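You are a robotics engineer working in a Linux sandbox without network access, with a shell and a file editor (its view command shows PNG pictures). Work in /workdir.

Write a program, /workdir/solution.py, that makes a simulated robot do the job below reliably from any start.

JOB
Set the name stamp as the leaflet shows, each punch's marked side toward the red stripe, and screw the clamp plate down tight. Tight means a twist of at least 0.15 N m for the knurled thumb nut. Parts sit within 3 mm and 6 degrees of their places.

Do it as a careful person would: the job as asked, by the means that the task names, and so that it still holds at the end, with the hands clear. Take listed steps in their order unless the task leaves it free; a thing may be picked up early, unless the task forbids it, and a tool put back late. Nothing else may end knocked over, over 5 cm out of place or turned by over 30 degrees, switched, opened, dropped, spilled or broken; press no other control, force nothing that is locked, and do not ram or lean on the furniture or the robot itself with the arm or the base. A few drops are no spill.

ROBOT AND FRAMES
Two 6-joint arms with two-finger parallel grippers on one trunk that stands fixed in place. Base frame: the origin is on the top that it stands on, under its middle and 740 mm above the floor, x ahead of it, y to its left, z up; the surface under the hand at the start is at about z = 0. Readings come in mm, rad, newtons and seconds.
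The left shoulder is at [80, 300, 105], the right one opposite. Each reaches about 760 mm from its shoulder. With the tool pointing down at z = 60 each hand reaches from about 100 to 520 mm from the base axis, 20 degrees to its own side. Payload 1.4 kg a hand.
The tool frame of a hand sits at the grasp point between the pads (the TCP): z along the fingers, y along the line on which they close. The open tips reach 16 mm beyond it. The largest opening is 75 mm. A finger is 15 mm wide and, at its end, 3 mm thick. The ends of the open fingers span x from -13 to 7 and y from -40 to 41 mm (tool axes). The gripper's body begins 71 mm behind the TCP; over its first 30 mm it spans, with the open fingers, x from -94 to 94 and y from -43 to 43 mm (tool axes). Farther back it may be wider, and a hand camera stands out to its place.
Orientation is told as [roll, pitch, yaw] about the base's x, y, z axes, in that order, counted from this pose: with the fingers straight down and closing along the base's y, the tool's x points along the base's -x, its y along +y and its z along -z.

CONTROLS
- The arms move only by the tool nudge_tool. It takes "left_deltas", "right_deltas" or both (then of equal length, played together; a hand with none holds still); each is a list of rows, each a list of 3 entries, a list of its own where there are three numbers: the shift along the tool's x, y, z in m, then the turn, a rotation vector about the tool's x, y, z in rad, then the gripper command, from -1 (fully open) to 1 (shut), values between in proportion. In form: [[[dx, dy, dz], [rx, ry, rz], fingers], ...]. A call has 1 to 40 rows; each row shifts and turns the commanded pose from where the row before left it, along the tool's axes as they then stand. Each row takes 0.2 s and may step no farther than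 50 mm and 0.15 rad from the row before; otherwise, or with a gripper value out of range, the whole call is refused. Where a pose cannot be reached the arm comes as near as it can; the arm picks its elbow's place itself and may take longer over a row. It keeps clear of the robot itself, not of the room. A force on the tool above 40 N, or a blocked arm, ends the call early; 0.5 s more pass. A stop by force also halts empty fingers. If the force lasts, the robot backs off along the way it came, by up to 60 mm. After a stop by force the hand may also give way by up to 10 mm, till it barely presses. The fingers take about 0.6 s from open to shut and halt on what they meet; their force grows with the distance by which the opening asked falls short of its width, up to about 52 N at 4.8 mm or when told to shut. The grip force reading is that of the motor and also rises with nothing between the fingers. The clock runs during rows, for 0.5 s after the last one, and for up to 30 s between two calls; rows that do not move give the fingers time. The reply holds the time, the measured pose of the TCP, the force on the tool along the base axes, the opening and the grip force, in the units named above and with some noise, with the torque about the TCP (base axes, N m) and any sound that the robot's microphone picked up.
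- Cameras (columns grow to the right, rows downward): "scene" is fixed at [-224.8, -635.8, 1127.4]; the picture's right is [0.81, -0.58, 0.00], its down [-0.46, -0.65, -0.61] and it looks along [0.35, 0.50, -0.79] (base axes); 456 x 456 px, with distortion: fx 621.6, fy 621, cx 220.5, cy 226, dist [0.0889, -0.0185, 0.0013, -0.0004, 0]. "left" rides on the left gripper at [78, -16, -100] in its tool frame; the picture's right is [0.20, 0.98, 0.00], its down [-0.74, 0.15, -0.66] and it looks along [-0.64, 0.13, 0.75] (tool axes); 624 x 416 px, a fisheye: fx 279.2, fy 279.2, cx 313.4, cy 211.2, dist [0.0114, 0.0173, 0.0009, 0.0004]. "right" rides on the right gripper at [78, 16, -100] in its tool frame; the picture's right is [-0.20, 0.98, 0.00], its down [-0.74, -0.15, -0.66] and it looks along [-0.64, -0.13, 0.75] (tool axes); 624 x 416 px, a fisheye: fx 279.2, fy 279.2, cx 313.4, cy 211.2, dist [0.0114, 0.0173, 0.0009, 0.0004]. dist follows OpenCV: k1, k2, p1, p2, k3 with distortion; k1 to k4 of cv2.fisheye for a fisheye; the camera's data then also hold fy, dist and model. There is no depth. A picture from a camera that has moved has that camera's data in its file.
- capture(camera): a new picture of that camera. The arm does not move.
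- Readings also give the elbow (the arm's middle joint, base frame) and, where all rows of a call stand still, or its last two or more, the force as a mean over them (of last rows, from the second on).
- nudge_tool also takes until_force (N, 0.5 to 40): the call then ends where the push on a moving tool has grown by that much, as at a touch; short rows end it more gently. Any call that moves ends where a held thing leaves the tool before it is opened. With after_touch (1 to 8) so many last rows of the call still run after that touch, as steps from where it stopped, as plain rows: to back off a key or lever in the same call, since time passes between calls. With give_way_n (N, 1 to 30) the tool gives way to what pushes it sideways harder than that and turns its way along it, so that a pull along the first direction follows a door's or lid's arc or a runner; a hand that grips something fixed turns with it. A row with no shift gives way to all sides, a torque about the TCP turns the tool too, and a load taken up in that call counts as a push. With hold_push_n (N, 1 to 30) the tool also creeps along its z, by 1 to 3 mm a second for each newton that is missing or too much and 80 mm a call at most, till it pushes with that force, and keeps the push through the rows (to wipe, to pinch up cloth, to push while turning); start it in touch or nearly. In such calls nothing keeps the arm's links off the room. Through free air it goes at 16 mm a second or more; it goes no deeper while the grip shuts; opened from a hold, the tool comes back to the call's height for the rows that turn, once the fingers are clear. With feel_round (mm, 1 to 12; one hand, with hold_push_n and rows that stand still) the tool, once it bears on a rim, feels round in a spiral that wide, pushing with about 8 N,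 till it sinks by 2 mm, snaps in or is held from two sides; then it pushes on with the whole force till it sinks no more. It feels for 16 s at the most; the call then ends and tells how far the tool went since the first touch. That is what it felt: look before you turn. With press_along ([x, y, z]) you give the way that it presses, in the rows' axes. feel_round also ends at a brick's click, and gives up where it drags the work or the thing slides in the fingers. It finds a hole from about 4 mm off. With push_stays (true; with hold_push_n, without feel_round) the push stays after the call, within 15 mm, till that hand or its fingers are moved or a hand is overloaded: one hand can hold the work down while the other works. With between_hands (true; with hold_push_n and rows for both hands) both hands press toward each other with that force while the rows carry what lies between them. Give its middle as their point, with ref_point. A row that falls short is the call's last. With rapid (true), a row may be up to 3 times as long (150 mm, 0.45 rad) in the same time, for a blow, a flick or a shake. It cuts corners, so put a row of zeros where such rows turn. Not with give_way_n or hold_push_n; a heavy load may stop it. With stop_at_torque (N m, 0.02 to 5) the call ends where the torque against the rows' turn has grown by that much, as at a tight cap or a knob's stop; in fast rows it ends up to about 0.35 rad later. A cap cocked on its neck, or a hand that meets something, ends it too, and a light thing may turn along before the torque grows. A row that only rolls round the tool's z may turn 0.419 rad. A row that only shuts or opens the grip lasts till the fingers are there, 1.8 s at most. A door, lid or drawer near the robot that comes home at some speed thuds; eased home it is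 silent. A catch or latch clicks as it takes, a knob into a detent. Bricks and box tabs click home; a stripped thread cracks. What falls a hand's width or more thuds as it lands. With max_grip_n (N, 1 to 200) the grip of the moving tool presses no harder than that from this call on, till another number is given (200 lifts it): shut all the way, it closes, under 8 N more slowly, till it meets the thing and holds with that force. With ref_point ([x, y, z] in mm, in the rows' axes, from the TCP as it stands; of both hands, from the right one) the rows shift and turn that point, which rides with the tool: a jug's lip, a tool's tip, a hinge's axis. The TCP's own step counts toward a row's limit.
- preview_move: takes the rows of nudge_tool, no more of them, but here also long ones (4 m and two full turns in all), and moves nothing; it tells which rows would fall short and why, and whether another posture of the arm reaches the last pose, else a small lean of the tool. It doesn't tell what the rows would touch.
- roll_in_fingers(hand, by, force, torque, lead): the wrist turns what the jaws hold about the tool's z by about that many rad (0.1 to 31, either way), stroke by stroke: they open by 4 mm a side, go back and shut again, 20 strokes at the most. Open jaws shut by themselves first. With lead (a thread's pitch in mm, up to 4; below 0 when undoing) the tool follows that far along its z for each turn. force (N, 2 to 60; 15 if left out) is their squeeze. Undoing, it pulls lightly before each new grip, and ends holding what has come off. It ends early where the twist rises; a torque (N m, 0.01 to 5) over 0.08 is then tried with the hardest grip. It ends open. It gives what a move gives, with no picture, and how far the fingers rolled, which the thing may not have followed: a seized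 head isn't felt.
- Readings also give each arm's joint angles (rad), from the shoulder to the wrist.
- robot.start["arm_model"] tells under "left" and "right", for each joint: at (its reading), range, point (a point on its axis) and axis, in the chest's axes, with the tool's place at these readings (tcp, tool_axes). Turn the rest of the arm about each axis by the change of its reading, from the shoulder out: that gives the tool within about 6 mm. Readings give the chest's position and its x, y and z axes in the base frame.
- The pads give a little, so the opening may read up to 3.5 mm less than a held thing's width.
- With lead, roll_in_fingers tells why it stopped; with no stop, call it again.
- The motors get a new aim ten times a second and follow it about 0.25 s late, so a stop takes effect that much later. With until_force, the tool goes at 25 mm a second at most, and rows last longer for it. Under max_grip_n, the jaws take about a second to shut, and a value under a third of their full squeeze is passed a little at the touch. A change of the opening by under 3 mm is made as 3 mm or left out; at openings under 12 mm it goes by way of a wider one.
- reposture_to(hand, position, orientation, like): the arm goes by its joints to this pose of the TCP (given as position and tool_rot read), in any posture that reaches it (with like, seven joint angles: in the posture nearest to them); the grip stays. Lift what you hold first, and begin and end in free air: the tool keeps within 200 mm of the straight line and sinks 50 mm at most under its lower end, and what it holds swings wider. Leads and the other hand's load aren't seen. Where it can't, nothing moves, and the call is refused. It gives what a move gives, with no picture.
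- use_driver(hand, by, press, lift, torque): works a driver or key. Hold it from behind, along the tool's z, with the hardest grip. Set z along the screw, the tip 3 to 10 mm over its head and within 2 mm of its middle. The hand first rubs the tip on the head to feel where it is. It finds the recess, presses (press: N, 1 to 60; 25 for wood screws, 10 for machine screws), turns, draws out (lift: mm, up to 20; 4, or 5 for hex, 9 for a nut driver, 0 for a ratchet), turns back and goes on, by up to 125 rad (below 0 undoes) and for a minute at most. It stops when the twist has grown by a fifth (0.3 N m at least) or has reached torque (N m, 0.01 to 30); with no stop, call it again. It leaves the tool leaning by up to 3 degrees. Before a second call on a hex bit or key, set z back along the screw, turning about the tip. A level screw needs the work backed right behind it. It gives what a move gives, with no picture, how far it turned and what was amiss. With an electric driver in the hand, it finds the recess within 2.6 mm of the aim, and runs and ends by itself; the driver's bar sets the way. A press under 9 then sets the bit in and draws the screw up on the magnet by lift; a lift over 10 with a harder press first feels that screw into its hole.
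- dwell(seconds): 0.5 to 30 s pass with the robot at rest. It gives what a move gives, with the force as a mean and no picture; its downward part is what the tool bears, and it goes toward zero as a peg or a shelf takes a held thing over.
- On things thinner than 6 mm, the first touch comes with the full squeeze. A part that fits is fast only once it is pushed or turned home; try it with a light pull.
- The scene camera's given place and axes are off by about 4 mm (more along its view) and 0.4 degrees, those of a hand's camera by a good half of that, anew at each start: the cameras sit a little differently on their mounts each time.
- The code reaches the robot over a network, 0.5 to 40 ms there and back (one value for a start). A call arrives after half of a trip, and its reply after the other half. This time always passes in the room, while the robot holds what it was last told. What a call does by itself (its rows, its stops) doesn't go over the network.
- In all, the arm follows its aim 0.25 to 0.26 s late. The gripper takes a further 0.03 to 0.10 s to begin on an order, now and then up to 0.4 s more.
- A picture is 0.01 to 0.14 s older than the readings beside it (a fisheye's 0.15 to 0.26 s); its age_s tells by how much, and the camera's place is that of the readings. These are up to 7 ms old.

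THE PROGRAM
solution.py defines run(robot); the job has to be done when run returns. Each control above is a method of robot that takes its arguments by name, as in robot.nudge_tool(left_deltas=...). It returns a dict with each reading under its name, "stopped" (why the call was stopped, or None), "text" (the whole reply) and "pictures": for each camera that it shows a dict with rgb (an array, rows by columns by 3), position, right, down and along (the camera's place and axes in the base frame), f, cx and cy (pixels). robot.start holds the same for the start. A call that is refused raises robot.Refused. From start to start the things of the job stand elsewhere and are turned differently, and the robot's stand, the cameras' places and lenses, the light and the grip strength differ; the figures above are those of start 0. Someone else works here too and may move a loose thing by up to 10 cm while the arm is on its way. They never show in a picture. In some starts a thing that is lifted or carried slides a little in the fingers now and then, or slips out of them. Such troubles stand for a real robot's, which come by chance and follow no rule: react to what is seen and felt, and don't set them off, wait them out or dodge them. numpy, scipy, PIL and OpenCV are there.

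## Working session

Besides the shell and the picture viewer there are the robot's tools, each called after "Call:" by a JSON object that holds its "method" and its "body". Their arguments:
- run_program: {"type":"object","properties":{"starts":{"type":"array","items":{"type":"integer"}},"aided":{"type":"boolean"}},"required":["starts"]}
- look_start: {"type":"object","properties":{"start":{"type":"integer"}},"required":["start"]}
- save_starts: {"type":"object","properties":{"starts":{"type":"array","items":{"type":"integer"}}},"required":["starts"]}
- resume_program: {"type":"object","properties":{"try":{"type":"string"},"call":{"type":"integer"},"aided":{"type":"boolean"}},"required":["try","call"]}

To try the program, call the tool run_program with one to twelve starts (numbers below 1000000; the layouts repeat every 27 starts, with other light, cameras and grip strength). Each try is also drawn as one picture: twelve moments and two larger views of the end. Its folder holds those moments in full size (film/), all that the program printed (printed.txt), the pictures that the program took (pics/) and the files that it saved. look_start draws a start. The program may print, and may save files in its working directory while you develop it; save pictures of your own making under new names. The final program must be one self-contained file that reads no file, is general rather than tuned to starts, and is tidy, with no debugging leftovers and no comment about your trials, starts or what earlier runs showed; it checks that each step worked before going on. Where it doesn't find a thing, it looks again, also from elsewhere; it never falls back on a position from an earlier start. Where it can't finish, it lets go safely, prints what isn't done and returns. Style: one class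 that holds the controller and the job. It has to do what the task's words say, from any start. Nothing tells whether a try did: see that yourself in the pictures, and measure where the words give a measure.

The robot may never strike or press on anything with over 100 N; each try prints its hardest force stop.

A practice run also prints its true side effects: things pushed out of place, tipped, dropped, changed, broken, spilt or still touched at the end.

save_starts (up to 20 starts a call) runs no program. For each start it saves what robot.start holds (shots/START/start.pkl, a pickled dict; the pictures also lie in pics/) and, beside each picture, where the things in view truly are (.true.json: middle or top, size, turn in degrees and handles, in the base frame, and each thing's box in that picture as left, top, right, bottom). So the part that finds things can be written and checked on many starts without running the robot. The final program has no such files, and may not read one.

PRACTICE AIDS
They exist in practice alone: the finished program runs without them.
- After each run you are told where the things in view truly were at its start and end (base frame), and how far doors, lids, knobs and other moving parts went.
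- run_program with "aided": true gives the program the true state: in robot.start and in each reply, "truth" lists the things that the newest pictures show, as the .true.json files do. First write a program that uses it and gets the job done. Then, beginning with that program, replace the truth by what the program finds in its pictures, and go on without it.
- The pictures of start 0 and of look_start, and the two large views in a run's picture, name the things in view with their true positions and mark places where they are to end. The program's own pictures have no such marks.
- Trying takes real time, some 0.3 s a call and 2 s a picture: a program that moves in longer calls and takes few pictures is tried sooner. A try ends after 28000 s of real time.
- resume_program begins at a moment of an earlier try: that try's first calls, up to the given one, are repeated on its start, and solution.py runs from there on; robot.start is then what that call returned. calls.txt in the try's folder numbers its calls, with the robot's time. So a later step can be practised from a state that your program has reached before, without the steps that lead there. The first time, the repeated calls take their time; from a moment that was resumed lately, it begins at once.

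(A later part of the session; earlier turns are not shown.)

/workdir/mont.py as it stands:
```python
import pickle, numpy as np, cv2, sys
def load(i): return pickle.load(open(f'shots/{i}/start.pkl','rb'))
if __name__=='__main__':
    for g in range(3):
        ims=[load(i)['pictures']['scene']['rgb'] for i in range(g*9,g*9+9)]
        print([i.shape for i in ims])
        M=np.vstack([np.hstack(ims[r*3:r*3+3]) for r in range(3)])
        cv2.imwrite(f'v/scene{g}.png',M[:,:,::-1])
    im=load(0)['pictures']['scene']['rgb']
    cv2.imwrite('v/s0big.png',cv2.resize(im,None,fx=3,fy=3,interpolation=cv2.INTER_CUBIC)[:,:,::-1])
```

View /workdir/v/a.png

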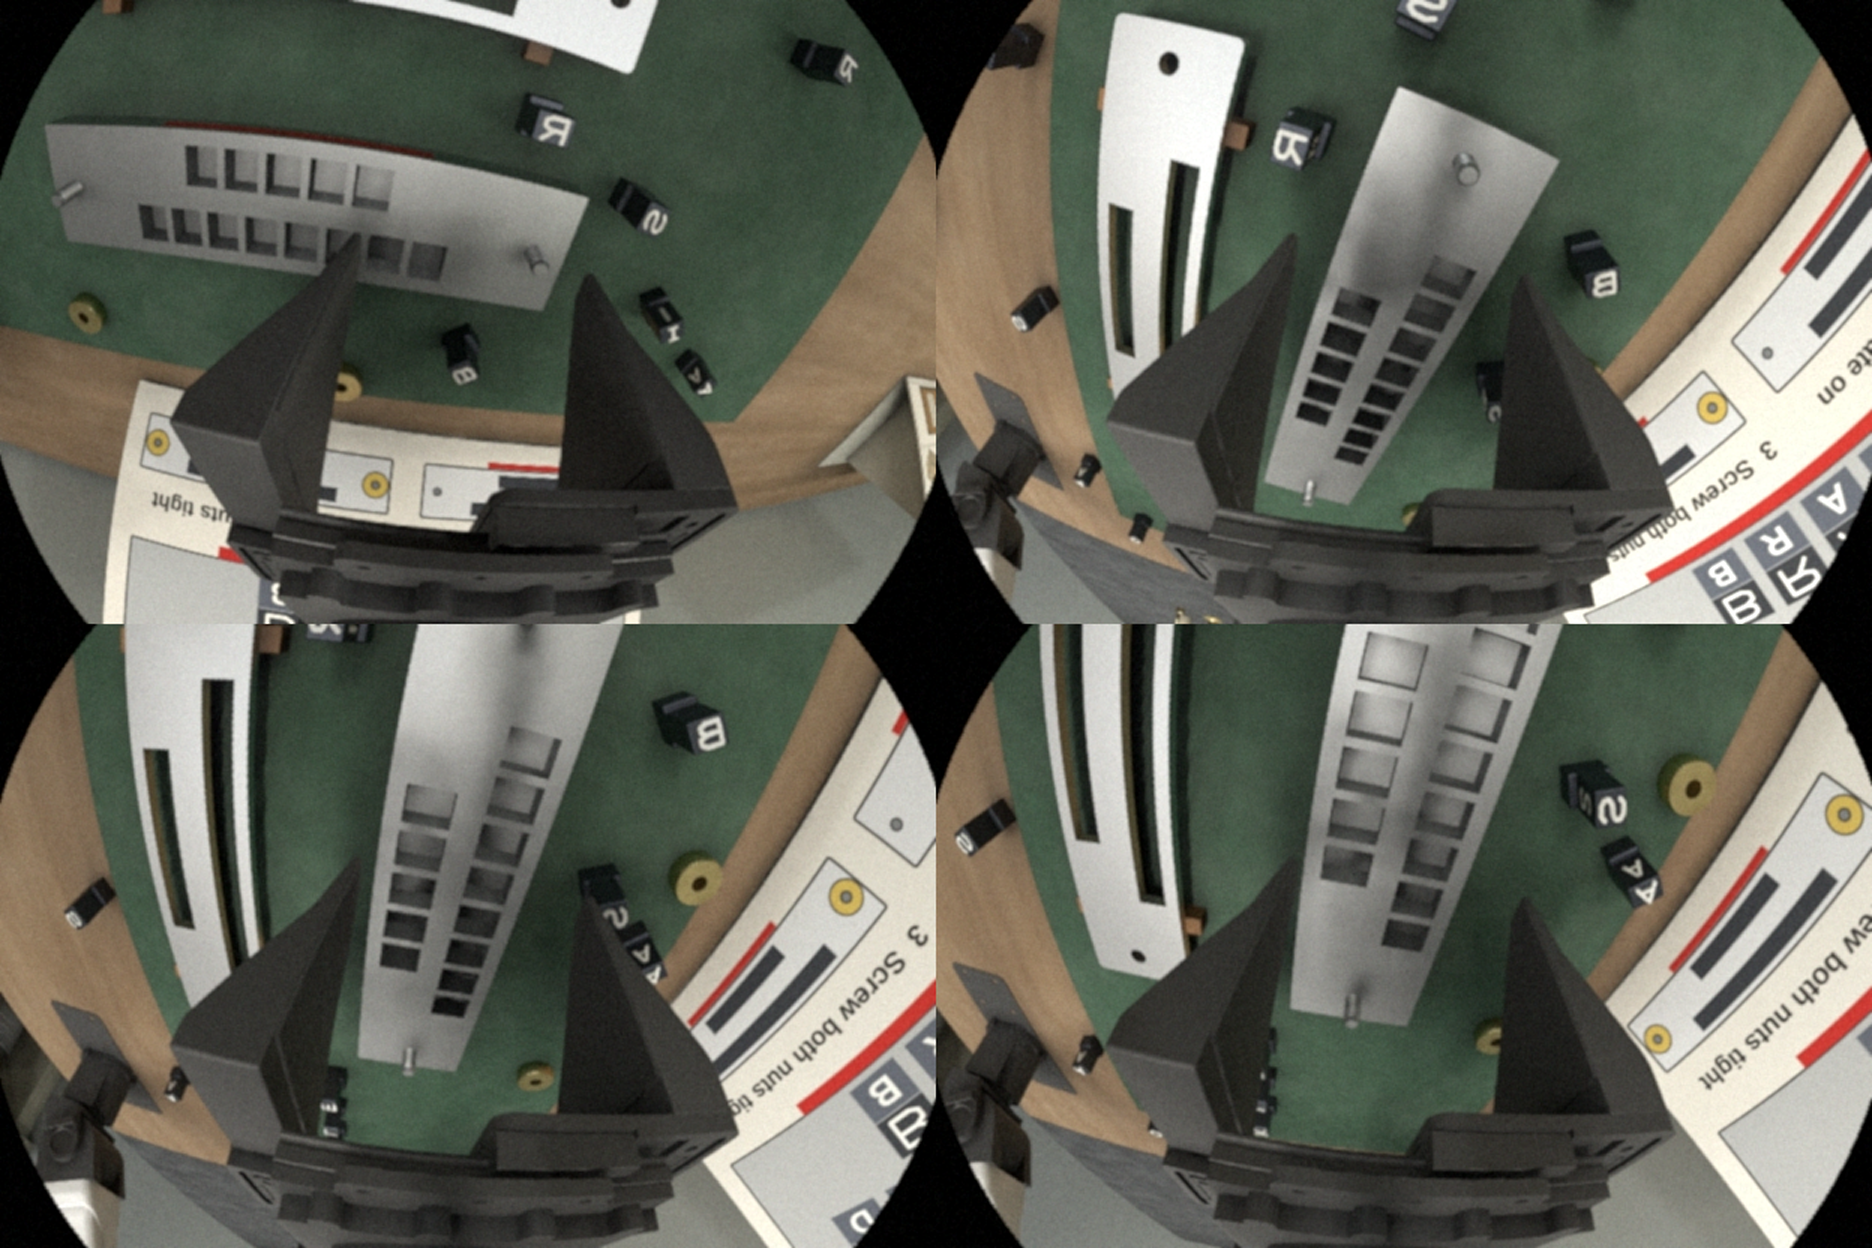

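```bash
cd /workdir; mkdir -p dev; cat > dev/kin.py <<'E'
import numpy as np
from scipy.spatial.transform import Rotation as Ro
R0=np.diag([-1.,1,-1])
def rot(rpy): return Ro.from_euler('xyz',rpy).as_matrix()@R0
def Rx(a): c,s=np.cos(a),np.sin(a); return np.array([[1,0,0],[0,c,-s],[0,s,c]])
def Ry(a): c,s=np.cos(a),np.sin(a); return np.array([[c,0,s],[0,1,0],[-s,0,c]])
def Rz(a): c,s=np.cos(a),np.sin(a); return np.array([[c,-s,0],[s,c,0],[0,0,1]])
def T(R,p):
    M=np.eye(4); M[:3,:3]=R; M[:3,3]=p; return M
SG={'left':1,'right':-1}
UP=264.; FA=np.array([-60.,0,245.]); WL=74.5; TCP=np.array([44.,0,165.8])
LO=np.array([-2.583,-1.536,0.035,-1.536,0.035,-2.059]); HI=np.array([3.019,2.059,3.054,1.536,3.107,2.059])
def fk(h,q):
    s=SG[h]
    R=Rz(-s*q[0]); p=np.array([60.,300*s,105.])+R@[20.,0,0]
    R=R@Ry(q[1]); p=p+R@[0,0,UP]
    R=R@Ry(q[2]); p=p+R@FA
    R=R@Ry(q[3]); p=p+R@[0,0,WL]
    R=R@Rx(-s*(q[4]-np.pi/2))@Rz(-s*q[5])
    return T(R,p+R@TCP)
def ik(h,M):
    s=SG[h]; R=M[:3,:3]; W=M[:3,3]-R@TCP-[60.,300*s,105.]
    psi=np.arctan2(W[1],W[0]); L=Rz(-psi)@R
    a=-np.arcsin(L[1,2]); pit=np.arctan2(L[0,2],L[2,2])%(2*np.pi); b=np.arctan2(L[1,0],L[1,1])
    r=np.hypot(W[0],W[1])-20-WL*np.sin(pit); z=W[2]-WL*np.cos(pit)
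    F=np.linalg.norm(FA); c=(r*r+z*z-UP*UP-F*F)/(2*UP*F)
    if abs(c)>1: return None
    e=np.arccos(c); q1=np.arctan2(r,z)-np.arctan2(F*np.sin(e),UP+F*np.cos(e)); q2=e-np.arctan2(FA[0],FA[2])
    return np.array([-s*psi,q1,q2,pit-q1-q2,np.pi/2-s*a,-s*b])
def pose(r,h): return T(rot(r[h+'_tool_rot']),r[h+'_position'])
def joints(r,h): return np.delete(np.array(r[h+'_joint angles']),2)
E
python3 - <<'E'
import sys; sys.path.insert(0,'dev')
from kin import *
import pickle
from mont import load
np.set_printoptions(precision=4,suppress=True,linewidth=200)
L=pickle.load(open('runs/005_start0/log.pkl','rb'))
for r,h in [(l['last'],'left') for l in L[:20]]+[(load(i),'right') for i in range(5)]:
    M=pose(r,h); q=joints(r,h); F=fk(h,q)
    print(h,(F[:3,3]-M[:3,3]).round(1),ik(h,M)-q)
for i in range(3):
  for h in ('left','right'):
    m=load(i)['arm_model'][h]; q=np.delete(m['at'],2); F=fk(h,q); print(F[:3,3]-[0,0,105]-m['tcp'], Ro.from_matrix(F[:3,:3].T@np.array(m['tool_axes']).T).as_rotvec())
E
```

```text
left [-0.   0.1 -0.1] [ 0.     -0.0002  0.     -0.0002 -0.0001  0.001 ]
left [0.3 0.1 0.2] [ 0.0004 -0.0001  0.0012 -0.0001 -0.0003  0.0014]
left [-0.1  0.5  0. ] [ 0.0005  0.0007 -0.0012 -0.0003 -0.0003  0.0022]
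left [-0.2  0.2 -0.3] [-0.0003 -0.0008 -0.0003 -0.0007 -0.0012 -0.0006]
left [-0.  -0.1 -0.5] [-0.0007  0.     -0.0018  0.002  -0.0012 -0.0007]
left [ 0.5 -0.4 -0. ] [ 0.0002 -0.0014  0.0024  0.0005 -0.0001 -0.0007]
left [ 0.3  0.1 -0.2] [ 0.0006 -0.0005  0.      0.0007  0.0001  0.0006]
left [ 0.4 -0.7 -0.2] [-0.0013 -0.0011  0.0012  0.0017 -0.0007 -0.0009]
left [-0.2  0.7 -0.6] [ 0.0005  0.0008 -0.0041  0.0009 -0.0006  0.0001]
left [0.3 0.3 0.6] [ 0.0006  0.0034 -0.004   0.0026 -0.0006  0.0001]
left [ 0.1 -0.1 -0.2] [ 0.0004 -0.0016  0.0016 -0.001   0.0009  0.0003]
left [ 0.1  0.3 -0.1] [ 0.0006  0.0002 -0.0007  0.0005 -0.0005 -0.0018]
left [ 0.4  0.1 -0. ] [ 0.0004 -0.0008  0.0008  0.0006 -0.0007  0.    ]
left [ 0.   0.6 -0.5] [ 0.0014 -0.002   0.0007 -0.0016 -0.0004 -0.0001]
left [-0.1  0.1  0.4] [ 0.0003  0.0012 -0.0003 -0.0003  0.0003 -0.002 ]
left [-0.1 -0.3  0.5] [-0.0004 -0.0012  0.0044 -0.0031  0.0007  0.0009]
left [-0.2 -0.4  0.1] [-0.0011 -0.0002  0.0008 -0.0008 -0.0002 -0.0012]
left [-0.1 -0.1 -0.5] [-0.     -0.0006 -0.0011  0.001   0.0004  0.0018]
left [0.3 0.6 0. ] [ 0.0015  0.0007 -0.0011  0.0012  0.0001  0.0006]
left [ 0.2  0.2 -0.5] [-0.0001 -0.0016  0.001  -0.0004 -0.0016  0.0004]
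right [ 0.1 -0.  -0. ] [-0.0002 -0.0009  0.0012 -0.0009 -0.0005  0.0008]
right [0.2 0.2 0.4] [-0.0003  0.0013  0.0001  0.0011  0.0005 -0.0013]
right [-0.   0.6 -0.3] [-0.0009 -0.0014  0.0006 -0.0008  0.0015  0.0001]
right [-0.4  0.4  0.1] [-0.0006  0.0014 -0.0017  0.0001  0.001  -0.0006]
right [ 0.1 -0.1  0.1] [ 0.0002  0.0012 -0.0009  0.0012 -0.0005 -0.0008]
[ 0.026  -0.0339 -0.0563] [-0.     -0.     -0.0001]
[ 0.0097  0.0301 -0.0995] [ 0.0001 -0.0001 -0.    ]
[-0.0093  0.0161 -0.0062] [-0.  0. -0.]
[0.0112 0.0035 0.0029] [-0.  0. -0.]
[-0.0164  0.064  -0.0687] [ 0.      0.0001 -0.    ]
[-0.0158  0.0251 -0.062 ] [ 0.     -0.0001 -0.    ]
```

```bash
cd /workdir; cat > dev/ctl.py <<'E'
from kin import *
import pickle
class C:
    def __init__(s,robot):
        s.rb=robot; s.r=robot.start; s.log=[]; s.g={'left':-1,'right':-1}
        s.cmd={h:pose(s.r,h) for h in SG}
    def sync(s,h,M):
        rpy=Ro.from_matrix(M[:3,:3]@R0).as_euler('xyz')
        s.r=s.rb.reposture_to(hand=h,position=list(map(float,M[:3,3])),orientation=list(map(float,rpy)),like=list(map(float,np.insert(ik(h,M),2,0))))
        s.cmd[h]=M; return s.r
    def rows(s,h,poses,**k):
        rows=[]; A=s.cmd[h]
        for B in poses:
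            D=np.linalg.inv(A)@B; A=B
            rows.append([list(map(float,D[:3,3]/1000)),list(map(float,Ro.from_matrix(D[:3,:3]).as_rotvec())),s.g[h]])
        s.r=s.rb.nudge_tool(**{h+'_deltas':rows},**k); s.cmd[h]=A
        if s.r['stopped']: s.cmd[h]=pose(s.r,h); print('STOP',s.r['stopped'])
        for x in s.r:
            if 'out of reach' in x: print('REACH',s.r[x])
        s.log.append(('mv',h,ik(h,A),s.r))
        return s.r
    def goq(s,h,q,hold=0,**k):
        q0=ik(h,s.cmd[h]); n=1
        while True:
            P=[fk(h,q0+(q-q0)*i/n) for i in range(n+1)]
            D=[np.linalg.inv(a)@b for a,b in zip(P,P[1:])]
            if all(np.linalg.norm(d[:3,3])<35 and Ro.from_matrix(d[:3,:3]).magnitude()<.14 for d in D): break
            n+=1
        return s.rows(h,P[1:]+[P[-1]]*hold,**k)
    def go(s,h,p,rpy,**k):
        q=ik(h,T(rot(np.radians(rpy)),p))
        if q is None or (q<LO+.03).any() or (q>HI-.03).any(): print('unreach',h,p,rpy,q); return None
        return s.goq(h,q,**k)
    def cap(s,c):
        r=s.rb.capture(camera=c); s.log.append(('pic',c,r,s.r)); return r
    def save(s): pickle.dump(s.log,open('log.pkl','wb'))
E
cat > solution.py <<'E'
import sys; sys.path.insert(0,'/workdir/dev')
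from ctl import *
def run(robot):
    c=C(robot); h='left'
    r=c.sync(h,T(rot([0,0,0]),[380,280,125])); print(r['text'])
    c.go(h,[350,100,100],[0,0,-90])
    q=ik(h,c.cmd[h])
    for j in range(6):
        st=[.003,.003,.004,.006,.006,.006][j]
        for d in [1]*9+[-1]*18+[1]*9:
            q=q.copy(); q[j]+=d*st; c.goq(h,q)
    c.save()
E
```

```text
(no output)
```

Call:
{"method": "run_program", "body": {"starts": [0]}}

```text
start 0: the program ran to its end; ended at 163 s after 218 calls; force stops 0; side effects: none; picture: runs/006_start0/film.png
truly, at the start (base frame, mm): letter punch middle [223.0, -336.0, 25.0], turned -54.0 degrees; letter punch middle [398.0, 201.0, 25.0], turned -53.0 degrees; letter punch middle [160.0, 103.0, 16.0], turned -21.0 degrees; letter punch middle [318.0, 99.0, 25.0], turned 90.0 degrees; letter punch middle [342.0, 156.0, 25.0], turned 174.0 degrees; letter punch middle [493.0, -276.0, 25.0], turned 100.0 degrees; letter punch middle [437.0, 258.0, 25.0], turned -17.0 degrees; letter punch middle [444.0, 96.0, 25.0], turned 41.0 degrees; letter punch middle [236.0, 225.0, 25.0], turned 177.0 degrees; letter punch middle [477.0, -12.0, 25.0], turned -133.0 degrees; letter punch middle [165.0, -53.0, 16.0], turned -60.0 degrees; letter punch middle [442.0, 15.0, 25.0], turned -61.0 degrees; clamp plate middle [260.0, 0.0, 22.0], turned -90.0 degrees; knurled thumb nut middle [488.0, 32.0, 14.0], turned 168.0 degrees; knurled thumb nut middle [467.0, -143.0, 14.0], turned 55.0 degrees; spare punch middle [326.0, -276.0, 25.0], turned -85.0 degrees
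truly, at the end (base frame, mm): letter punch middle [223.0, -336.0, 25.0], turned -54.0 degrees; letter punch middle [398.0, 201.0, 25.0], turned -53.0 degrees; letter punch middle [160.0, 103.0, 16.0], turned -21.0 degrees; letter punch middle [318.0, 99.0, 25.0], turned 90.0 degrees; letter punch middle [342.0, 156.0, 25.0], turned 174.0 degrees; letter punch middle [493.0, -276.0, 25.0], turned 100.0 degrees; letter punch middle [437.0, 258.0, 25.0], turned -17.0 degrees; letter punch middle [444.0, 96.0, 25.0], turned 41.0 degrees; letter punch middle [236.0, 225.0, 25.0], turned 177.0 degrees; letter punch middle [477.0, -12.0, 25.0], turned -133.0 degrees; letter punch middle [165.0, -53.0, 16.0], turned -60.0 degrees; letter punch middle [442.0, 15.0, 25.0], turned -61.0 degrees; clamp plate middle [260.0, 0.0, 22.0], turned -90.0 degrees; knurled thumb nut middle [488.0, 32.0, 14.0], turned 168.0 degrees; knurled thumb nut middle [467.0, -143.0, 14.0], turned 55.0 degrees; spare punch middle [326.0, -276.0, 25.0], turned -85.0 degrees
clock: 0.8
left_position: [385.3, 280.5, 120.3]
left_tool_rot: [-0.016, 0.007, -0.007]
left_contact_force: [6.7, 0.5, 2.7]
left_wrist_torque: [-0.06, -0.05, -0.06]
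left_finger_gap: 75.1
left_gripper_force: 0.0
left_joint angles: [0.047, 0.386, 0.0, 1.382, 1.381, 1.555, 0.04]
left_elbow: [178.9, 294.1, 350.0]
right_position: [398.7, -293.7, 121.3]
right_tool_rot: [0.012, 0.017, -0.005]
right_contact_force: [0.1, -0.9, -0.7]
right_wrist_torque: [0.0, 0.02, 0.02]
right_finger_gap: 75.1
right_gripper_force: 0.1
right_joint angles: [0.01, 0.452, 0.0, 1.286, 1.421, 1.559, 0.016]
right_elbow: [194.9, -299.1, 343.0]
chest position: [-0.2, -0.0, 105.1]
chest axes: [[1.0, 0.0, 0.0], [0.0, 1.0, 0.0], [0.0, 0.0, 1.0]]
```

```bash
cd /workdir; pip list 2>/dev/null; which gcc g++ cc; cat > dev/fr.py <<'E'
import sys; sys.path.insert(0,'/workdir/dev')
from kin import *
import pickle
np.set_printoptions(precision=1,suppress=True,linewidth=220)
L=pickle.load(open(sys.argv[1]+'/log.pkl','rb'))
q0=L[0][2]
for i,(_,h,q,r) in enumerate(L):
    if i==0 or i%2==1: print(i,'cmd',(q-q0)*1e3,'act',(ik(h,pose(r,h))-q0)*1e3,'rd',(joints(r,h)-q0)*1e3, r[h+'_contact_force'])
E
python3 dev/fr.py runs/006_start0
```

```text
0 cmd [0. 0. 0. 0. 0. 0.] act [ -6.2 -19.7 -11.5   5.  -11.4  28.9] rd [ -6.5 -20.6 -11.6   4.6 -11.8  28.3] [-0.2, 0.0, 2.8]
1 cmd [ 3. -0.  0.  0.  0.  0.] act [ -5.6 -19.1 -10.    3.1 -11.9  10.5] rd [ -4.5 -18.6 -10.6   2.6 -11.8  11.3] [1.0, 0.7, 2.9]
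3 cmd [ 9. -0.  0.  0.  0.  0.] act [ -0.6 -15.6  -9.4   3.2 -11.6  10.5] rd [ -1.5 -15.6 -10.6   4.6 -11.8  11.3] [-0.3, 1.5, 1.7]
5 cmd [15. -0.  0. -0.  0.  0.] act [  6.1 -15.9  -9.    3.1 -11.6  10.2] rd [  5.5 -15.6 -10.6   2.6 -11.8  11.3] [0.7, -0.8, 2.7]
7 cmd [21. -0.  0.  0.  0.  0.] act [ 17.6 -15.8  -8.7   2.7 -11.6  11.6] rd [ 17.5 -15.6 -10.6   4.6 -10.8  11.3] [1.0, 0.7, 1.7]
9 cmd [27.  0. -0.  0.  0. -0.] act [ 21.1 -14.  -11.    4.5 -10.1  10.1] rd [ 21.5 -15.6 -10.6   4.6 -10.8  11.3] [0.1, 0.3, 2.3]
11 cmd [21. -0.  0.  0.  0.  0.] act [ 20.9 -14.2  -9.8   3.6 -10.1   9.9] rd [ 21.5 -15.6 -10.6   4.6 -10.8  11.3] [0.6, 0.1, 2.1]
13 cmd [15. -0.  0. -0.  0.  0.] act [ 16.1 -14.7  -8.9   4.6 -11.4   7.1] rd [ 16.5 -15.6  -8.6   2.6 -10.8   7.3] [1.1, -0.4, 1.9]
15 cmd [ 9. -0.  0.  0.  0.  0.] act [ 14.2 -15.6  -6.7   3.4 -11.5   5.2] rd [ 14.5 -15.6  -8.6   4.6 -10.8   5.3] [-0.7, 0.4, 1.8]
17 cmd [ 3. -0.  0.  0.  0.  0.] act [  9.8 -15.8  -5.3   2.1 -11.5   4.8] rd [ 10.5 -15.6  -6.6   2.6 -10.8   5.3] [-0.6, -1.5, 1.6]
19 cmd [-3. -0.  0.  0.  0.  0.] act [  5.3 -13.6  -8.1   5.6 -11.2   5.3] rd [  5.5 -15.6  -6.6   4.6 -10.8   5.3] [-1.6, -0.3, 1.2]
21 cmd [-9. -0.  0.  0.  0. -0.] act [ -2.5 -13.8  -6.7   3.8 -12.    4.5] rd [ -1.5 -15.6  -6.6   2.6 -10.8   5.3] [-1.4, -0.2, 2.4]
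23 cmd [-15.   0.  -0.   0.   0.   0.] act [ -7.3 -13.8  -5.8   3.5 -11.2   5.6] rd [ -6.5 -15.6  -4.6   2.6 -10.8   5.3] [-0.1, -1.1, 0.7]
25 cmd [-21.  -0.   0.   0.   0.  -0.] act [-14.  -13.6  -5.2   3.3 -10.5   5.9] rd [-13.5 -15.6  -4.6   2.6 -10.8   4.3] [-1.6, 0.0, 1.1]
27 cmd [-27.  -0.   0.   0.   0.  -0.] act [-18.5 -14.1  -4.6   3.9  -9.7   4.4] rd [-18.5 -15.6  -4.6   2.6 -10.8   5.3] [-2.3, -0.4, 1.7]
29 cmd [-21.  -0.   0.   0.   0.  -0.] act [-18.1 -14.2  -4.1   3.5  -9.7   4.8] rd [-18.5 -13.6  -4.6   4.6 -10.8   5.3] [-0.3, 0.2, 1.4]
31 cmd [-15.   0.  -0.   0.   0.   0.] act [-17.4 -12.6  -6.1   5.3 -11.    3.5] rd [-17.5 -13.6  -4.6   4.6 -10.8   4.3] [-0.3, 0.8, 1.5]
33 cmd [-9. -0.  0.  0.  0. -0.] act [-12.1 -13.7  -3.7   3.3 -10.4   4.8] rd [-13.5 -13.6  -4.6   4.6 -10.8   5.3] [-2.9, 2.4, -0.1]
35 cmd [-3. -0.  0.  0.  0.  0.] act [-11.1 -12.7  -5.1   4.5 -11.    4.7] rd [-11.5 -13.6  -4.6   4.6 -10.8   5.3] [-1.7, 2.5, -0.5]
37 cmd [ 0.  3.  0. -0.  0.  0.] act [ -9.1 -12.   -6.4   5.1 -11.    4.8] rd [ -8.5 -13.6  -4.6   4.6 -10.8   5.3] [-0.8, 1.3, 1.2]
39 cmd [ 0.  9. -0.  0.  0. -0.] act [ -9.3 -12.3  -4.8   3.8 -11.    4.6] rd [ -8.5 -11.6  -4.6   2.6 -10.8   5.3] [-0.4, 1.1, 2.1]
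41 cmd [ 0. 15.  0. -0.  0.  0.] act [ -8.8  -8.   -3.2   2.2 -10.7   3.1] rd [ -8.5  -6.6  -3.6   2.6 -10.8   4.3] [-0.5, 2.6, 1.0]
43 cmd [ 0. 21.  0. -0.  0.  0.] act [ -8.6  -1.4  -4.1   2.8 -10.9   5.2] rd [ -8.5  -1.6  -3.6   2.6 -10.8   5.3] [-0.8, 1.1, 1.7]
45 cmd [ 0. 27.  0. -0.  0.  0.] act [ -7.7   9.4  -3.    3.  -10.6   4.1] rd [ -8.5   9.4  -3.6   2.6 -10.8   4.3] [-1.2, 2.5, 0.5]
47 cmd [ 0. 21.  0. -0.  0.  0.] act [ -7.5   9.7  -3.4   3.1 -10.6   4.3] rd [ -8.5   9.4  -3.6   2.6 -10.8   5.3] [-0.7, 2.1, 0.2]
49 cmd [ 0. 15.  0. -0.  0.  0.] act [ -7.4   8.2  -1.6   2.8 -10.6   4.4] rd [ -6.5   9.4  -3.6   4.6 -10.8   5.3] [-1.6, 2.5, 0.0]
51 cmd [ 0.  9. -0.  0.  0. -0.] act [ -7.1   9.6  -4.4   4.2 -10.6   4.6] rd [ -6.5   9.4  -3.6   2.6 -10.8   5.3] [0.4, 0.6, 0.3]
53 cmd [ 0.  3.  0. -0.  0.  0.] act [ -7.    7.6  -2.8   1.7 -10.8   4.8] rd [ -6.5   7.4  -3.6   2.6 -10.8   5.3] [2.2, -0.4, 0.7]
55 cmd [ 0. -3.  0.  0.  0.  0.] act [ -7.4   8.1  -3.9   5.2 -10.6   4.4] rd [ -6.5   7.4  -3.6   5.6 -10.8   5.3] [0.4, 0.3, -1.2]
57 cmd [ 0. -9.  0. -0.  0.  0.] act [-6.9  8.2 -5.2  5.6 -9.9  4.9] rd [-6.5  7.4 -4.6  4.6 -8.8  5.3] [2.1, -1.9, 0.9]
59 cmd [  0. -15.   0.   0.   0.  -0.] act [-6.4  6.8 -4.3  3.9 -9.4  5.4] rd [-6.5  7.4 -4.6  4.6 -8.8  5.3] [5.2, -3.4, 1.4]
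61 cmd [  0. -21.  -0.   0.   0.   0.] act [-6.3  7.  -5.2  6.7 -9.9  4.5] rd [-6.5  5.4 -4.6  5.6 -8.8  5.3] [2.4, -1.8, -0.8]
63 cmd [  0. -27.   0.  -0.   0.   0.] act [-4.9 -1.4 -4.   4.6 -8.6  5.9] rd [-4.5  0.4 -4.6  4.6 -8.8  5.3] [5.1, -3.9, 0.9]
65 cmd [  0. -21.  -0.   0.   0.   0.] act [-4.6 -0.5 -5.2  5.  -8.6  6.2] rd [-4.5  0.4 -4.6  4.6 -8.8  5.3] [6.2, -4.3, 1.2]
67 cmd [  0. -15.   0.   0.   0.  -0.] act [-4.5 -1.4 -3.1  3.8 -8.6  6.3] rd [-4.5  0.4 -3.6  4.6 -8.8  5.3] [2.4, -2.0, 0.1]
69 cmd [ 0. -9.  0. -0.  0.  0.] act [-4.3  0.5 -4.7  6.3 -8.3  6.5] rd [-4.5  0.4 -3.6  4.6 -8.8  5.3] [0.1, -0.3, -0.3]
71 cmd [ 0. -3.  0.  0.  0.  0.] act [-4.1 -0.9 -3.1  3.3 -8.6  6.7] rd [-4.5  0.4 -3.6  2.6 -8.8  5.3] [2.4, -2.1, 0.4]
73 cmd [ 0. -0.  4.  0.  0.  0.] act [-4.6  1.3 -4.2  3.7 -9.9  4.1] rd [-4.5  0.4 -3.6  2.6 -8.8  5.3] [1.6, -2.4, 1.8]
75 cmd [ 0.  0. 12. -0.  0.  0.] act [-4.3  0.1 -1.7  2.4 -9.9  4.4] rd [-4.5  0.4 -1.6  2.6 -8.8  5.3] [2.9, -3.0, 2.9]
77 cmd [-0. -0. 20.  0.  0. -0.] act [-3.8 -0.4  4.6  3.6 -9.3  5. ] rd [ -4.5   0.4   3.4   4.6 -10.8   5.3] [3.0, -2.7, 1.9]
79 cmd [ 0. -0. 28.  0.  0.  0.] act [-3.9  0.1 14.8  4.3 -9.8  4.9] rd [ -3.5   0.4  14.4   4.6 -10.8   5.3] [3.3, -1.0, 1.3]
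81 cmd [ 0.  0. 36. -0.  0. -0.] act [ -3.4  -0.2  23.1   4.9 -10.5   5.4] rd [ -3.5   0.4  23.4   4.6 -10.8   5.3] [1.3, -1.7, 1.9]
83 cmd [ 0. -0. 28.  0.  0.  0.] act [ -3.6  -0.5  23.1   5.2 -10.5   5.2] rd [ -3.5   0.4  23.4   4.6 -10.8   5.3] [1.5, -0.7, 1.0]
85 cmd [-0. -0. 20.  0.  0. -0.] act [-3.  -1.4 24.4  3.3 -9.2  5.8] rd [-3.5  0.4 23.4  4.6 -8.8  5.3] [0.3, -0.3, 0.2]
87 cmd [ 0.  0. 12. -0.  0.  0.] act [-2.5 -0.5 22.8  4.6 -8.4  4.4] rd [-3.5  0.4 21.4  4.6 -8.8  4.3] [-0.1, 0.2, -1.1]
89 cmd [ 0. -0.  4.  0.  0.  0.] act [-3.2 -1.4 22.5  3.8 -9.3  3.6] rd [-3.5  0.4 21.4  4.6 -8.8  4.3] [-2.1, 3.0, -2.1]
91 cmd [ 0.  0. -4. -0.  0.  0.] act [-2.8 -0.6 17.3  3.8 -8.2  4. ] rd [-3.5  0.4 16.4  4.6 -8.8  4.3] [-3.6, 3.1, -2.4]
93 cmd [  0.  -0. -12.   0.   0.   0.] act [-3.  -1.   2.7  3.3 -9.5  3.7] rd [-3.5  0.4  0.4  4.6 -8.8  4.3] [-4.2, 4.4, -2.5]
95 cmd [  0.   0. -20.  -0.   0.   0.] act [-3.1  1.1 -2.   3.  -8.3  3.6] rd [-3.5  0.4 -1.6  2.6 -8.8  4.3] [-2.2, 2.3, -2.1]
97 cmd [  0.  -0. -28.   0.   0.   0.] act [ -1.7   0.2 -10.7   2.5  -6.3   5.1] rd [ -3.5   0.4 -10.6   2.6  -6.8   4.3] [-1.5, 2.1, -1.5]
99 cmd [  0.   0. -36.  -0.   0.  -0.] act [ -3.3  -0.1 -16.4   2.4  -9.    3.6] rd [ -3.5   0.4 -17.6   2.6  -6.8   4.3] [-3.2, 2.4, -4.0]
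101 cmd [  0.  -0. -28.   0.   0.   0.] act [ -2.5  -0.2 -16.3   0.8  -7.7   4.4] rd [ -1.5   0.4 -17.6   0.6  -6.8   4.3] [-0.2, -0.7, -0.6]
103 cmd [  0.   0. -20.  -0.   0.   0.] act [ -2.7  -0.4 -15.9   0.7  -7.7   4.2] rd [ -3.5   0.4 -17.6   2.6  -8.8   4.3] [1.0, -0.1, -0.1]
105 cmd [  0.  -0. -12.   0.   0.   0.] act [ -3.1   0.8 -17.2   2.3  -9.    3.8] rd [ -3.5   0.4 -17.6   2.6  -8.8   4.3] [2.2, -1.8, 1.9]
107 cmd [ 0.  0. -4. -0.  0.  0.] act [ -2.9   0.5 -16.4   1.8  -9.    4. ] rd [ -3.5   0.4 -17.6   2.6  -8.8   4.3] [3.0, -2.3, 1.7]
109 cmd [ 0. -0.  0.  6.  0. -0.] act [ -2.1   1.2 -10.8   5.3  -8.2   4.7] rd [-1.5  0.4 -8.6  4.6 -8.8  4.3] [3.0, -1.8, 1.7]
111 cmd [ 0. -0.  0. 18.  0.  0.] act [-1.7 -0.  -9.   5.5 -8.8  4.1] rd [-1.5  0.4 -8.6  5.6 -8.8  4.3] [3.4, -2.2, 1.5]
113 cmd [ 0. -0.  0. 30.  0. -0.] act [-2.8  0.5 -9.1 15.1 -9.4  2. ] rd [-3.5  0.4 -8.6 12.6 -8.8  4.3] [2.3, -1.9, 1.4]
115 cmd [ 0. -0.  0. 42.  0. -0.] act [-1.7 -0.3 -7.6 30.  -9.5  3.1] rd [-1.5  0.4 -8.6 30.6 -8.8  4.3] [0.3, -0.2, 0.9]
117 cmd [ 0. -0.  0. 54.  0.  0.] act [-1.3 -0.2 -7.5 43.1 -9.1  3.6] rd [-1.5  0.4 -8.6 42.6 -8.8  4.3] [0.6, 0.4, 0.9]
119 cmd [ 0. -0.  0. 42.  0. -0.] act [-1.6  0.2 -7.5 45.6 -8.9  4.3] rd [-1.5  0.4 -6.6 44.6 -8.8  4.3] [-2.5, 0.4, -0.7]
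121 cmd [ 0. -0.  0. 30.  0. -0.] act [-2.6  0.3 -7.4 39.  -8.7  2.3] rd [-3.5  0.4 -8.6 39.6 -8.8  4.3] [1.8, -1.4, 1.4]
123 cmd [ 0. -0.  0. 18.  0.  0.] act [-1.3  0.6 -8.2 30.2 -7.4  3.5] rd [-1.5  0.4 -6.6 28.6 -8.8  4.3] [1.5, -2.1, 1.4]
125 cmd [ 0. -0.  0.  6.  0. -0.] act [-0.8 -0.3 -5.4 14.9 -7.8  4.9] rd [-1.5  0.4 -6.6 16.6 -8.8  4.3] [1.8, -1.3, 1.3]
127 cmd [ 0.  0. -0. -6.  0. -0.] act [-2.   0.7 -7.8  9.2 -8.3  3.8] rd [-1.5  0.4 -6.6  7.6 -6.8  4.3] [1.0, -0.3, 2.0]
129 cmd [  0.   0.  -0. -18.   0.  -0.] act [-1.6  2.  -8.3 -6.5 -7.4  4.3] rd [-1.5  0.4 -6.6 -7.4 -6.8  4.3] [1.5, -0.6, 1.5]
131 cmd [  0.   0.  -0. -30.   0.   0.] act [ -1.4   0.8  -7.  -15.3  -6.7   4.5] rd [ -1.5   0.4  -6.6 -16.4  -6.8   4.3] [0.4, 0.1, 0.3]
133 cmd [  0.  -0.   0. -42.   0.   0.] act [ -0.5   0.4  -6.8 -29.2  -6.5   3.8] rd [ -1.5   0.4  -6.6 -28.4  -6.8   4.3] [1.6, -0.5, 1.1]
135 cmd [  0.  -0.   0. -54.   0.   0.] act [ -1.7   0.4  -6.2 -36.9  -7.1   3.7] rd [ -1.5   0.4  -6.6 -37.4  -6.8   4.3] [-0.7, -0.4, -0.4]
137 cmd [  0.  -0.   0. -42.   0.   0.] act [ -1.3   0.2  -6.3 -36.5  -7.1   3.1] rd [ -1.5   0.4  -6.6 -35.4  -6.8   4.3] [2.2, -0.8, 0.7]
139 cmd [  0.   0.  -0. -30.   0.   0.] act [ -0.5   0.6  -6.2 -35.8  -5.5   3.9] rd [ -1.5   0.4  -6.6 -35.4  -6.8   4.3] [1.6, -2.3, 1.6]
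141 cmd [  0.   0.  -0. -18.   0.  -0.] act [ -0.8  -0.1  -5.2 -34.5  -6.8   4.5] rd [ -1.5   0.4  -4.6 -34.4  -6.8   4.3] [2.7, -2.4, 1.6]
143 cmd [ 0.  0. -0. -6.  0. -0.] act [ -0.8   1.6  -6.5 -23.6  -7.3   3.4] rd [ -1.5   0.4  -4.6 -25.4  -6.8   4.3] [2.1, -2.5, 0.6]
145 cmd [ 0.  0. -0.  0.  6.  0.] act [ -0.2   0.4  -4.5 -17.4  -6.7   3.8] rd [  0.5   0.4  -4.6 -16.4  -6.8   4.3] [2.7, -1.4, 1.5]
147 cmd [ 0.  0. -0.  0. 18.  0.] act [ -0.6   1.   -5.2 -14.4   1.3   4.3] rd [ -1.5   0.4  -4.6 -14.4   2.2   4.3] [1.6, -1.4, 1.2]
149 cmd [ 0.  0. -0.  0. 30.  0.] act [ -1.4   0.3  -4.3 -14.   11.3   3.4] rd [ -1.5   0.4  -4.6 -13.4  10.2   4.3] [0.1, -0.4, 1.8]
151 cmd [ 0.  0. -0.  0. 42.  0.] act [ -2.7   0.5  -5.2 -10.4  19.3   1.9] rd [ -3.5   0.4  -4.6 -11.4  21.2   2.3] [1.1, -1.4, 0.9]
153 cmd [ 0.  0. -0.  0. 54.  0.] act [-0.8  1.1 -4.7 -8.6 36.6  4.5] rd [-1.5  0.4 -4.6 -9.4 36.2  4.3] [-0.1, -0.2, 0.6]
155 cmd [ 0.  0. -0.  0. 42.  0.] act [ -0.8  -0.   -4.  -10.4  37.1   3.4] rd [-1.5  0.4 -4.6 -9.4 36.2  4.3] [4.2, -3.4, 2.9]
157 cmd [ 0.  0. -0.  0. 30.  0.] act [-0.4  2.1 -5.6 -6.6 36.1  3.8] rd [ 0.5  0.4 -3.6 -7.4 36.2  4.3] [-0.8, 1.0, 0.3]
159 cmd [ 0.  0. -0.  0. 18.  0.] act [ -1.1  -0.   -2.3 -10.2  31.6   4.2] rd [-1.5  0.4 -3.6 -9.4 29.2  4.3] [1.2, -2.0, 0.3]
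161 cmd [ 0.  0. -0.  0.  6.  0.] act [-2.2  0.8 -3.8 -8.3 23.9  2.3] rd [-1.5  0.4 -3.6 -9.4 24.2  4.3] [-0.7, 0.6, -0.8]
163 cmd [ 0.  0. -0.  0. -6.  0.] act [-0.1  0.4 -3.5 -8.7 13.9  3.6] rd [ 0.5  0.4 -3.6 -9.4 14.2  4.3] [1.5, -1.9, -0.7]
165 cmd [  0.   0.  -0.   0. -18.   0.] act [ 0.3 -1.2 -1.4 -8.8  0.5  4.1] rd [ 0.5  0.4 -3.6 -7.4  0.2  4.3] [1.3, -1.0, 0.4]
167 cmd [  0.   0.  -0.   0. -30.   0.] act [ -0.4   0.3  -3.5  -7.1 -12.2   3.5] rd [  0.5   0.4  -3.6  -7.4 -11.8   4.3] [2.7, -1.2, 1.6]
169 cmd [  0.   0.  -0.   0. -42.   0.] act [ -1.9   0.5  -3.8  -7.3 -27.8   3.9] rd [ -1.5   0.4  -1.6  -7.4 -27.8   4.3] [2.6, -0.8, 1.3]
171 cmd [  0.   0.  -0.   0. -54.   0.] act [  0.   -1.6   0.3  -9.1 -37.    3.7] rd [  0.5   0.4  -1.6  -7.4 -36.8   4.3] [1.1, 0.0, 0.1]
173 cmd [  0.   0.  -0.   0. -42.   0.] act [ -2.1  -0.4  -1.5  -7.  -38.3   2.5] rd [ -1.5   0.4  -1.6  -7.4 -38.8   2.3] [1.3, 0.3, 0.0]
175 cmd [  0.   0.  -0.   0. -30.   0.] act [ -0.1  -0.1  -1.3  -6.4 -34.    2.6] rd [ -1.5   0.4  -1.6  -7.4 -34.8   2.3] [0.3, -0.4, -0.5]
177 cmd [  0.   0.  -0.   0. -18.   0.] act [ -1.6  -0.5  -1.2  -6.1 -34.    1.1] rd [ -1.5   0.4  -1.6  -6.4 -32.8   2.3] [0.5, -0.1, 0.0]
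179 cmd [ 0.  0. -0.  0. -6.  0.] act [ -1.4   0.1  -1.2  -6.1 -24.    1.4] rd [ -1.5   0.4  -1.6  -6.4 -24.8   2.3] [0.0, -0.5, -0.6]
181 cmd [ 0.  0. -0.  0.  0.  6.] act [ -0.4   2.   -4.4  -3.6 -13.3   3.4] rd [ -1.5   0.4  -1.6  -6.4 -11.8   4.3] [-0.4, -0.4, -0.3]
183 cmd [ 0.  0. -0.  0.  0. 18.] act [  0.1   0.6  -2.8  -5.3 -12.    4.9] rd [  0.5   0.4  -1.6  -6.4 -10.8   4.3] [0.2, 0.4, -0.4]
185 cmd [ 0.  0. -0.  0.  0. 30.] act [ -1.8   0.6  -2.1  -6.2 -11.9  14.1] rd [ -1.5   0.4  -1.6  -7.4 -11.8  14.3] [1.1, -0.4, 0.4]
187 cmd [ 0.  0. -0.  0.  0. 42.] act [ -1.6   0.8  -2.3  -6.3 -11.8  28.3] rd [ -1.5   0.4  -1.6  -6.4 -11.8  28.3] [0.1, 0.1, 1.5]
189 cmd [ 0.  0. -0.  0.  0. 54.] act [ -1.3   0.   -0.8  -7.2 -11.7  40.6] rd [ -1.5   0.4  -1.6  -7.4 -11.8  38.3] [1.3, -0.8, 0.5]
191 cmd [ 0.  0. -0.  0.  0. 42.] act [ -0.9  -0.5  -0.5  -6.3 -12.4  40.9] rd [ -1.5   0.4  -1.6  -6.4 -11.8  40.3] [-0.3, -0.6, -0.4]
193 cmd [ 0.  0. -0.  0.  0. 30.] act [ -0.8  -0.   -1.1  -6.1 -12.4  40. ] rd [ -1.5   0.4  -1.6  -6.4 -11.8  40.3] [0.4, 0.0, 0.4]
195 cmd [ 0.  0. -0.  0.  0. 18.] act [ -0.5  -0.4  -0.2  -6.5 -12.4  32.3] rd [  0.5   0.4  -1.6  -6.4 -11.8  31.3] [-0.7, 1.4, -0.1]
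197 cmd [ 0.  0. -0.  0.  0.  6.] act [ -0.8  -1.2   0.6  -7.1 -11.8  20.1] rd [ -1.5   0.4  -1.6  -6.4 -11.8  19.3] [2.1, -1.5, 0.6]
199 cmd [ 0.  0. -0.  0.  0. -6.] act [ -1.8   0.1  -1.3  -6.4 -11.9   9.1] rd [ -1.5   0.4  -1.6  -6.4 -11.8   9.3] [1.2, -0.6, -0.4]
201 cmd [  0.   0.  -0.   0.   0. -18.] act [ -1.5   0.9  -1.7  -5.3 -10.5  -2.7] rd [ -1.5   0.4  -1.6  -6.4 -11.8  -2.7] [-1.0, 0.2, -0.2]
203 cmd [  0.   0.  -0.   0.   0. -30.] act [ -0.4   0.9  -2.1  -4.8 -10.5 -12.6] rd [ -1.5   0.4  -1.6  -6.4 -11.8 -13.7] [-1.0, 0.6, -1.4]
205 cmd [  0.   0.  -0.   0.   0. -42.] act [ -1.1  -0.4  -0.3  -5.2 -10.6 -27.3] rd [ -1.5   0.4  -1.6  -6.4 -10.8 -27.7] [-0.7, 1.0, 0.6]
207 cmd [  0.   0.  -0.   0.   0. -54.] act [ -0.1   0.3  -1.3  -4.8 -10.7 -38.3] rd [  0.5   0.4  -1.6  -6.4 -10.8 -39.7] [-1.4, 1.0, -0.3]
209 cmd [  0.   0.  -0.   0.   0. -42.] act [ -2.5   1.5  -2.2  -5.1 -10.7 -40.7] rd [ -3.5   0.4  -1.6  -6.4 -10.8 -39.7] [-0.8, 0.5, -1.5]
211 cmd [  0.   0.  -0.   0.   0. -30.] act [ -2.6   1.7  -2.4  -5.  -10.7 -39.8] rd [ -3.5   0.4  -1.6  -6.4 -10.8 -39.7] [-0.3, -0.7, -0.7]
213 cmd [  0.   0.  -0.   0.   0. -18.] act [ -2.2   0.7  -1.1  -6.3 -10.1 -33.4] rd [ -1.5   0.4  -1.6  -6.4 -10.8 -32.7] [-1.3, 0.7, -1.0]
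215 cmd [ 0.  0. -0.  0.  0. -6.] act [ -1.6   1.7  -2.5  -5.2 -10.6 -22.7] rd [ -1.5   0.4  -1.6  -6.4 -10.8 -22.7] [-0.3, 0.7, -0.7]which: no gcc in (/usr/local/sbin:/usr/local/bin:/usr/sbin:/usr/bin:/sbin:/bin)
which: no g++ in (/usr/local/sbin:/usr/local/bin:/usr/sbin:/usr/bin:/sbin:/bin)
which: no cc in (/usr/local/sbin:/usr/local/bin:/usr/sbin:/usr/bin:/sbin:/bin)
```

```bash
cd /workdir; cat > solution.py <<'E'
import sys; sys.path.insert(0,'/workdir/dev')
from ctl import *
def run(robot):
    c=C(robot)
    pl=[t for t in robot.start['truth'] if t['name']=='clamp plate'][0]['centre']
    rng=np.random.default_rng(1)
    c.log.append(('pic','scene',robot.start,robot.start))
    for h in SG: c.sync(h,T(rot([0,0,SG[h]*.6]),[280,SG[h]*470,150]))
    c.cap('scene')
    for h in SG:
        s=SG[h]; P=[]
        while len(P)<36:
            p=[rng.uniform(pl[0]-50,pl[0]+170),pl[1]+s*rng.uniform(-90,260),rng.uniform(80,130)]
            R=Rz(rng.uniform(-3,3))@Ry(rng.uniform(-.45,.45))@Rx(rng.uniform(-.15,.15))@R0
            q=ik(h,T(R,p))
            if q is None or (q<LO+.06).any() or (q>HI-.06).any(): continue
            M=fk(h,q); cam=M@[78,0,-100,1]; W=M@[-44,0,-165,1]
            if max(cam[0],W[0])>pl[0]+200: continue
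            P.append(q)
        q=ik(h,c.cmd[h])
        while P:
            P.sort(key=lambda a:np.abs(a-q).max()); b=P.pop(0)
            lo=min(fk(h,q+(b-q)*t)[2,3] for t in np.linspace(0,1,20))
            if lo<76: continue
            q=b; c.goq(h,q,hold=2); c.cap(h)
        up=q.copy(); up[1]-=.25; c.goq(h,up)
        c.goq(h,ik(h,T(rot([0,0,SG[h]*.6]),[280,SG[h]*470,150])))
    c.save()
E
```

```text
(no output)
```

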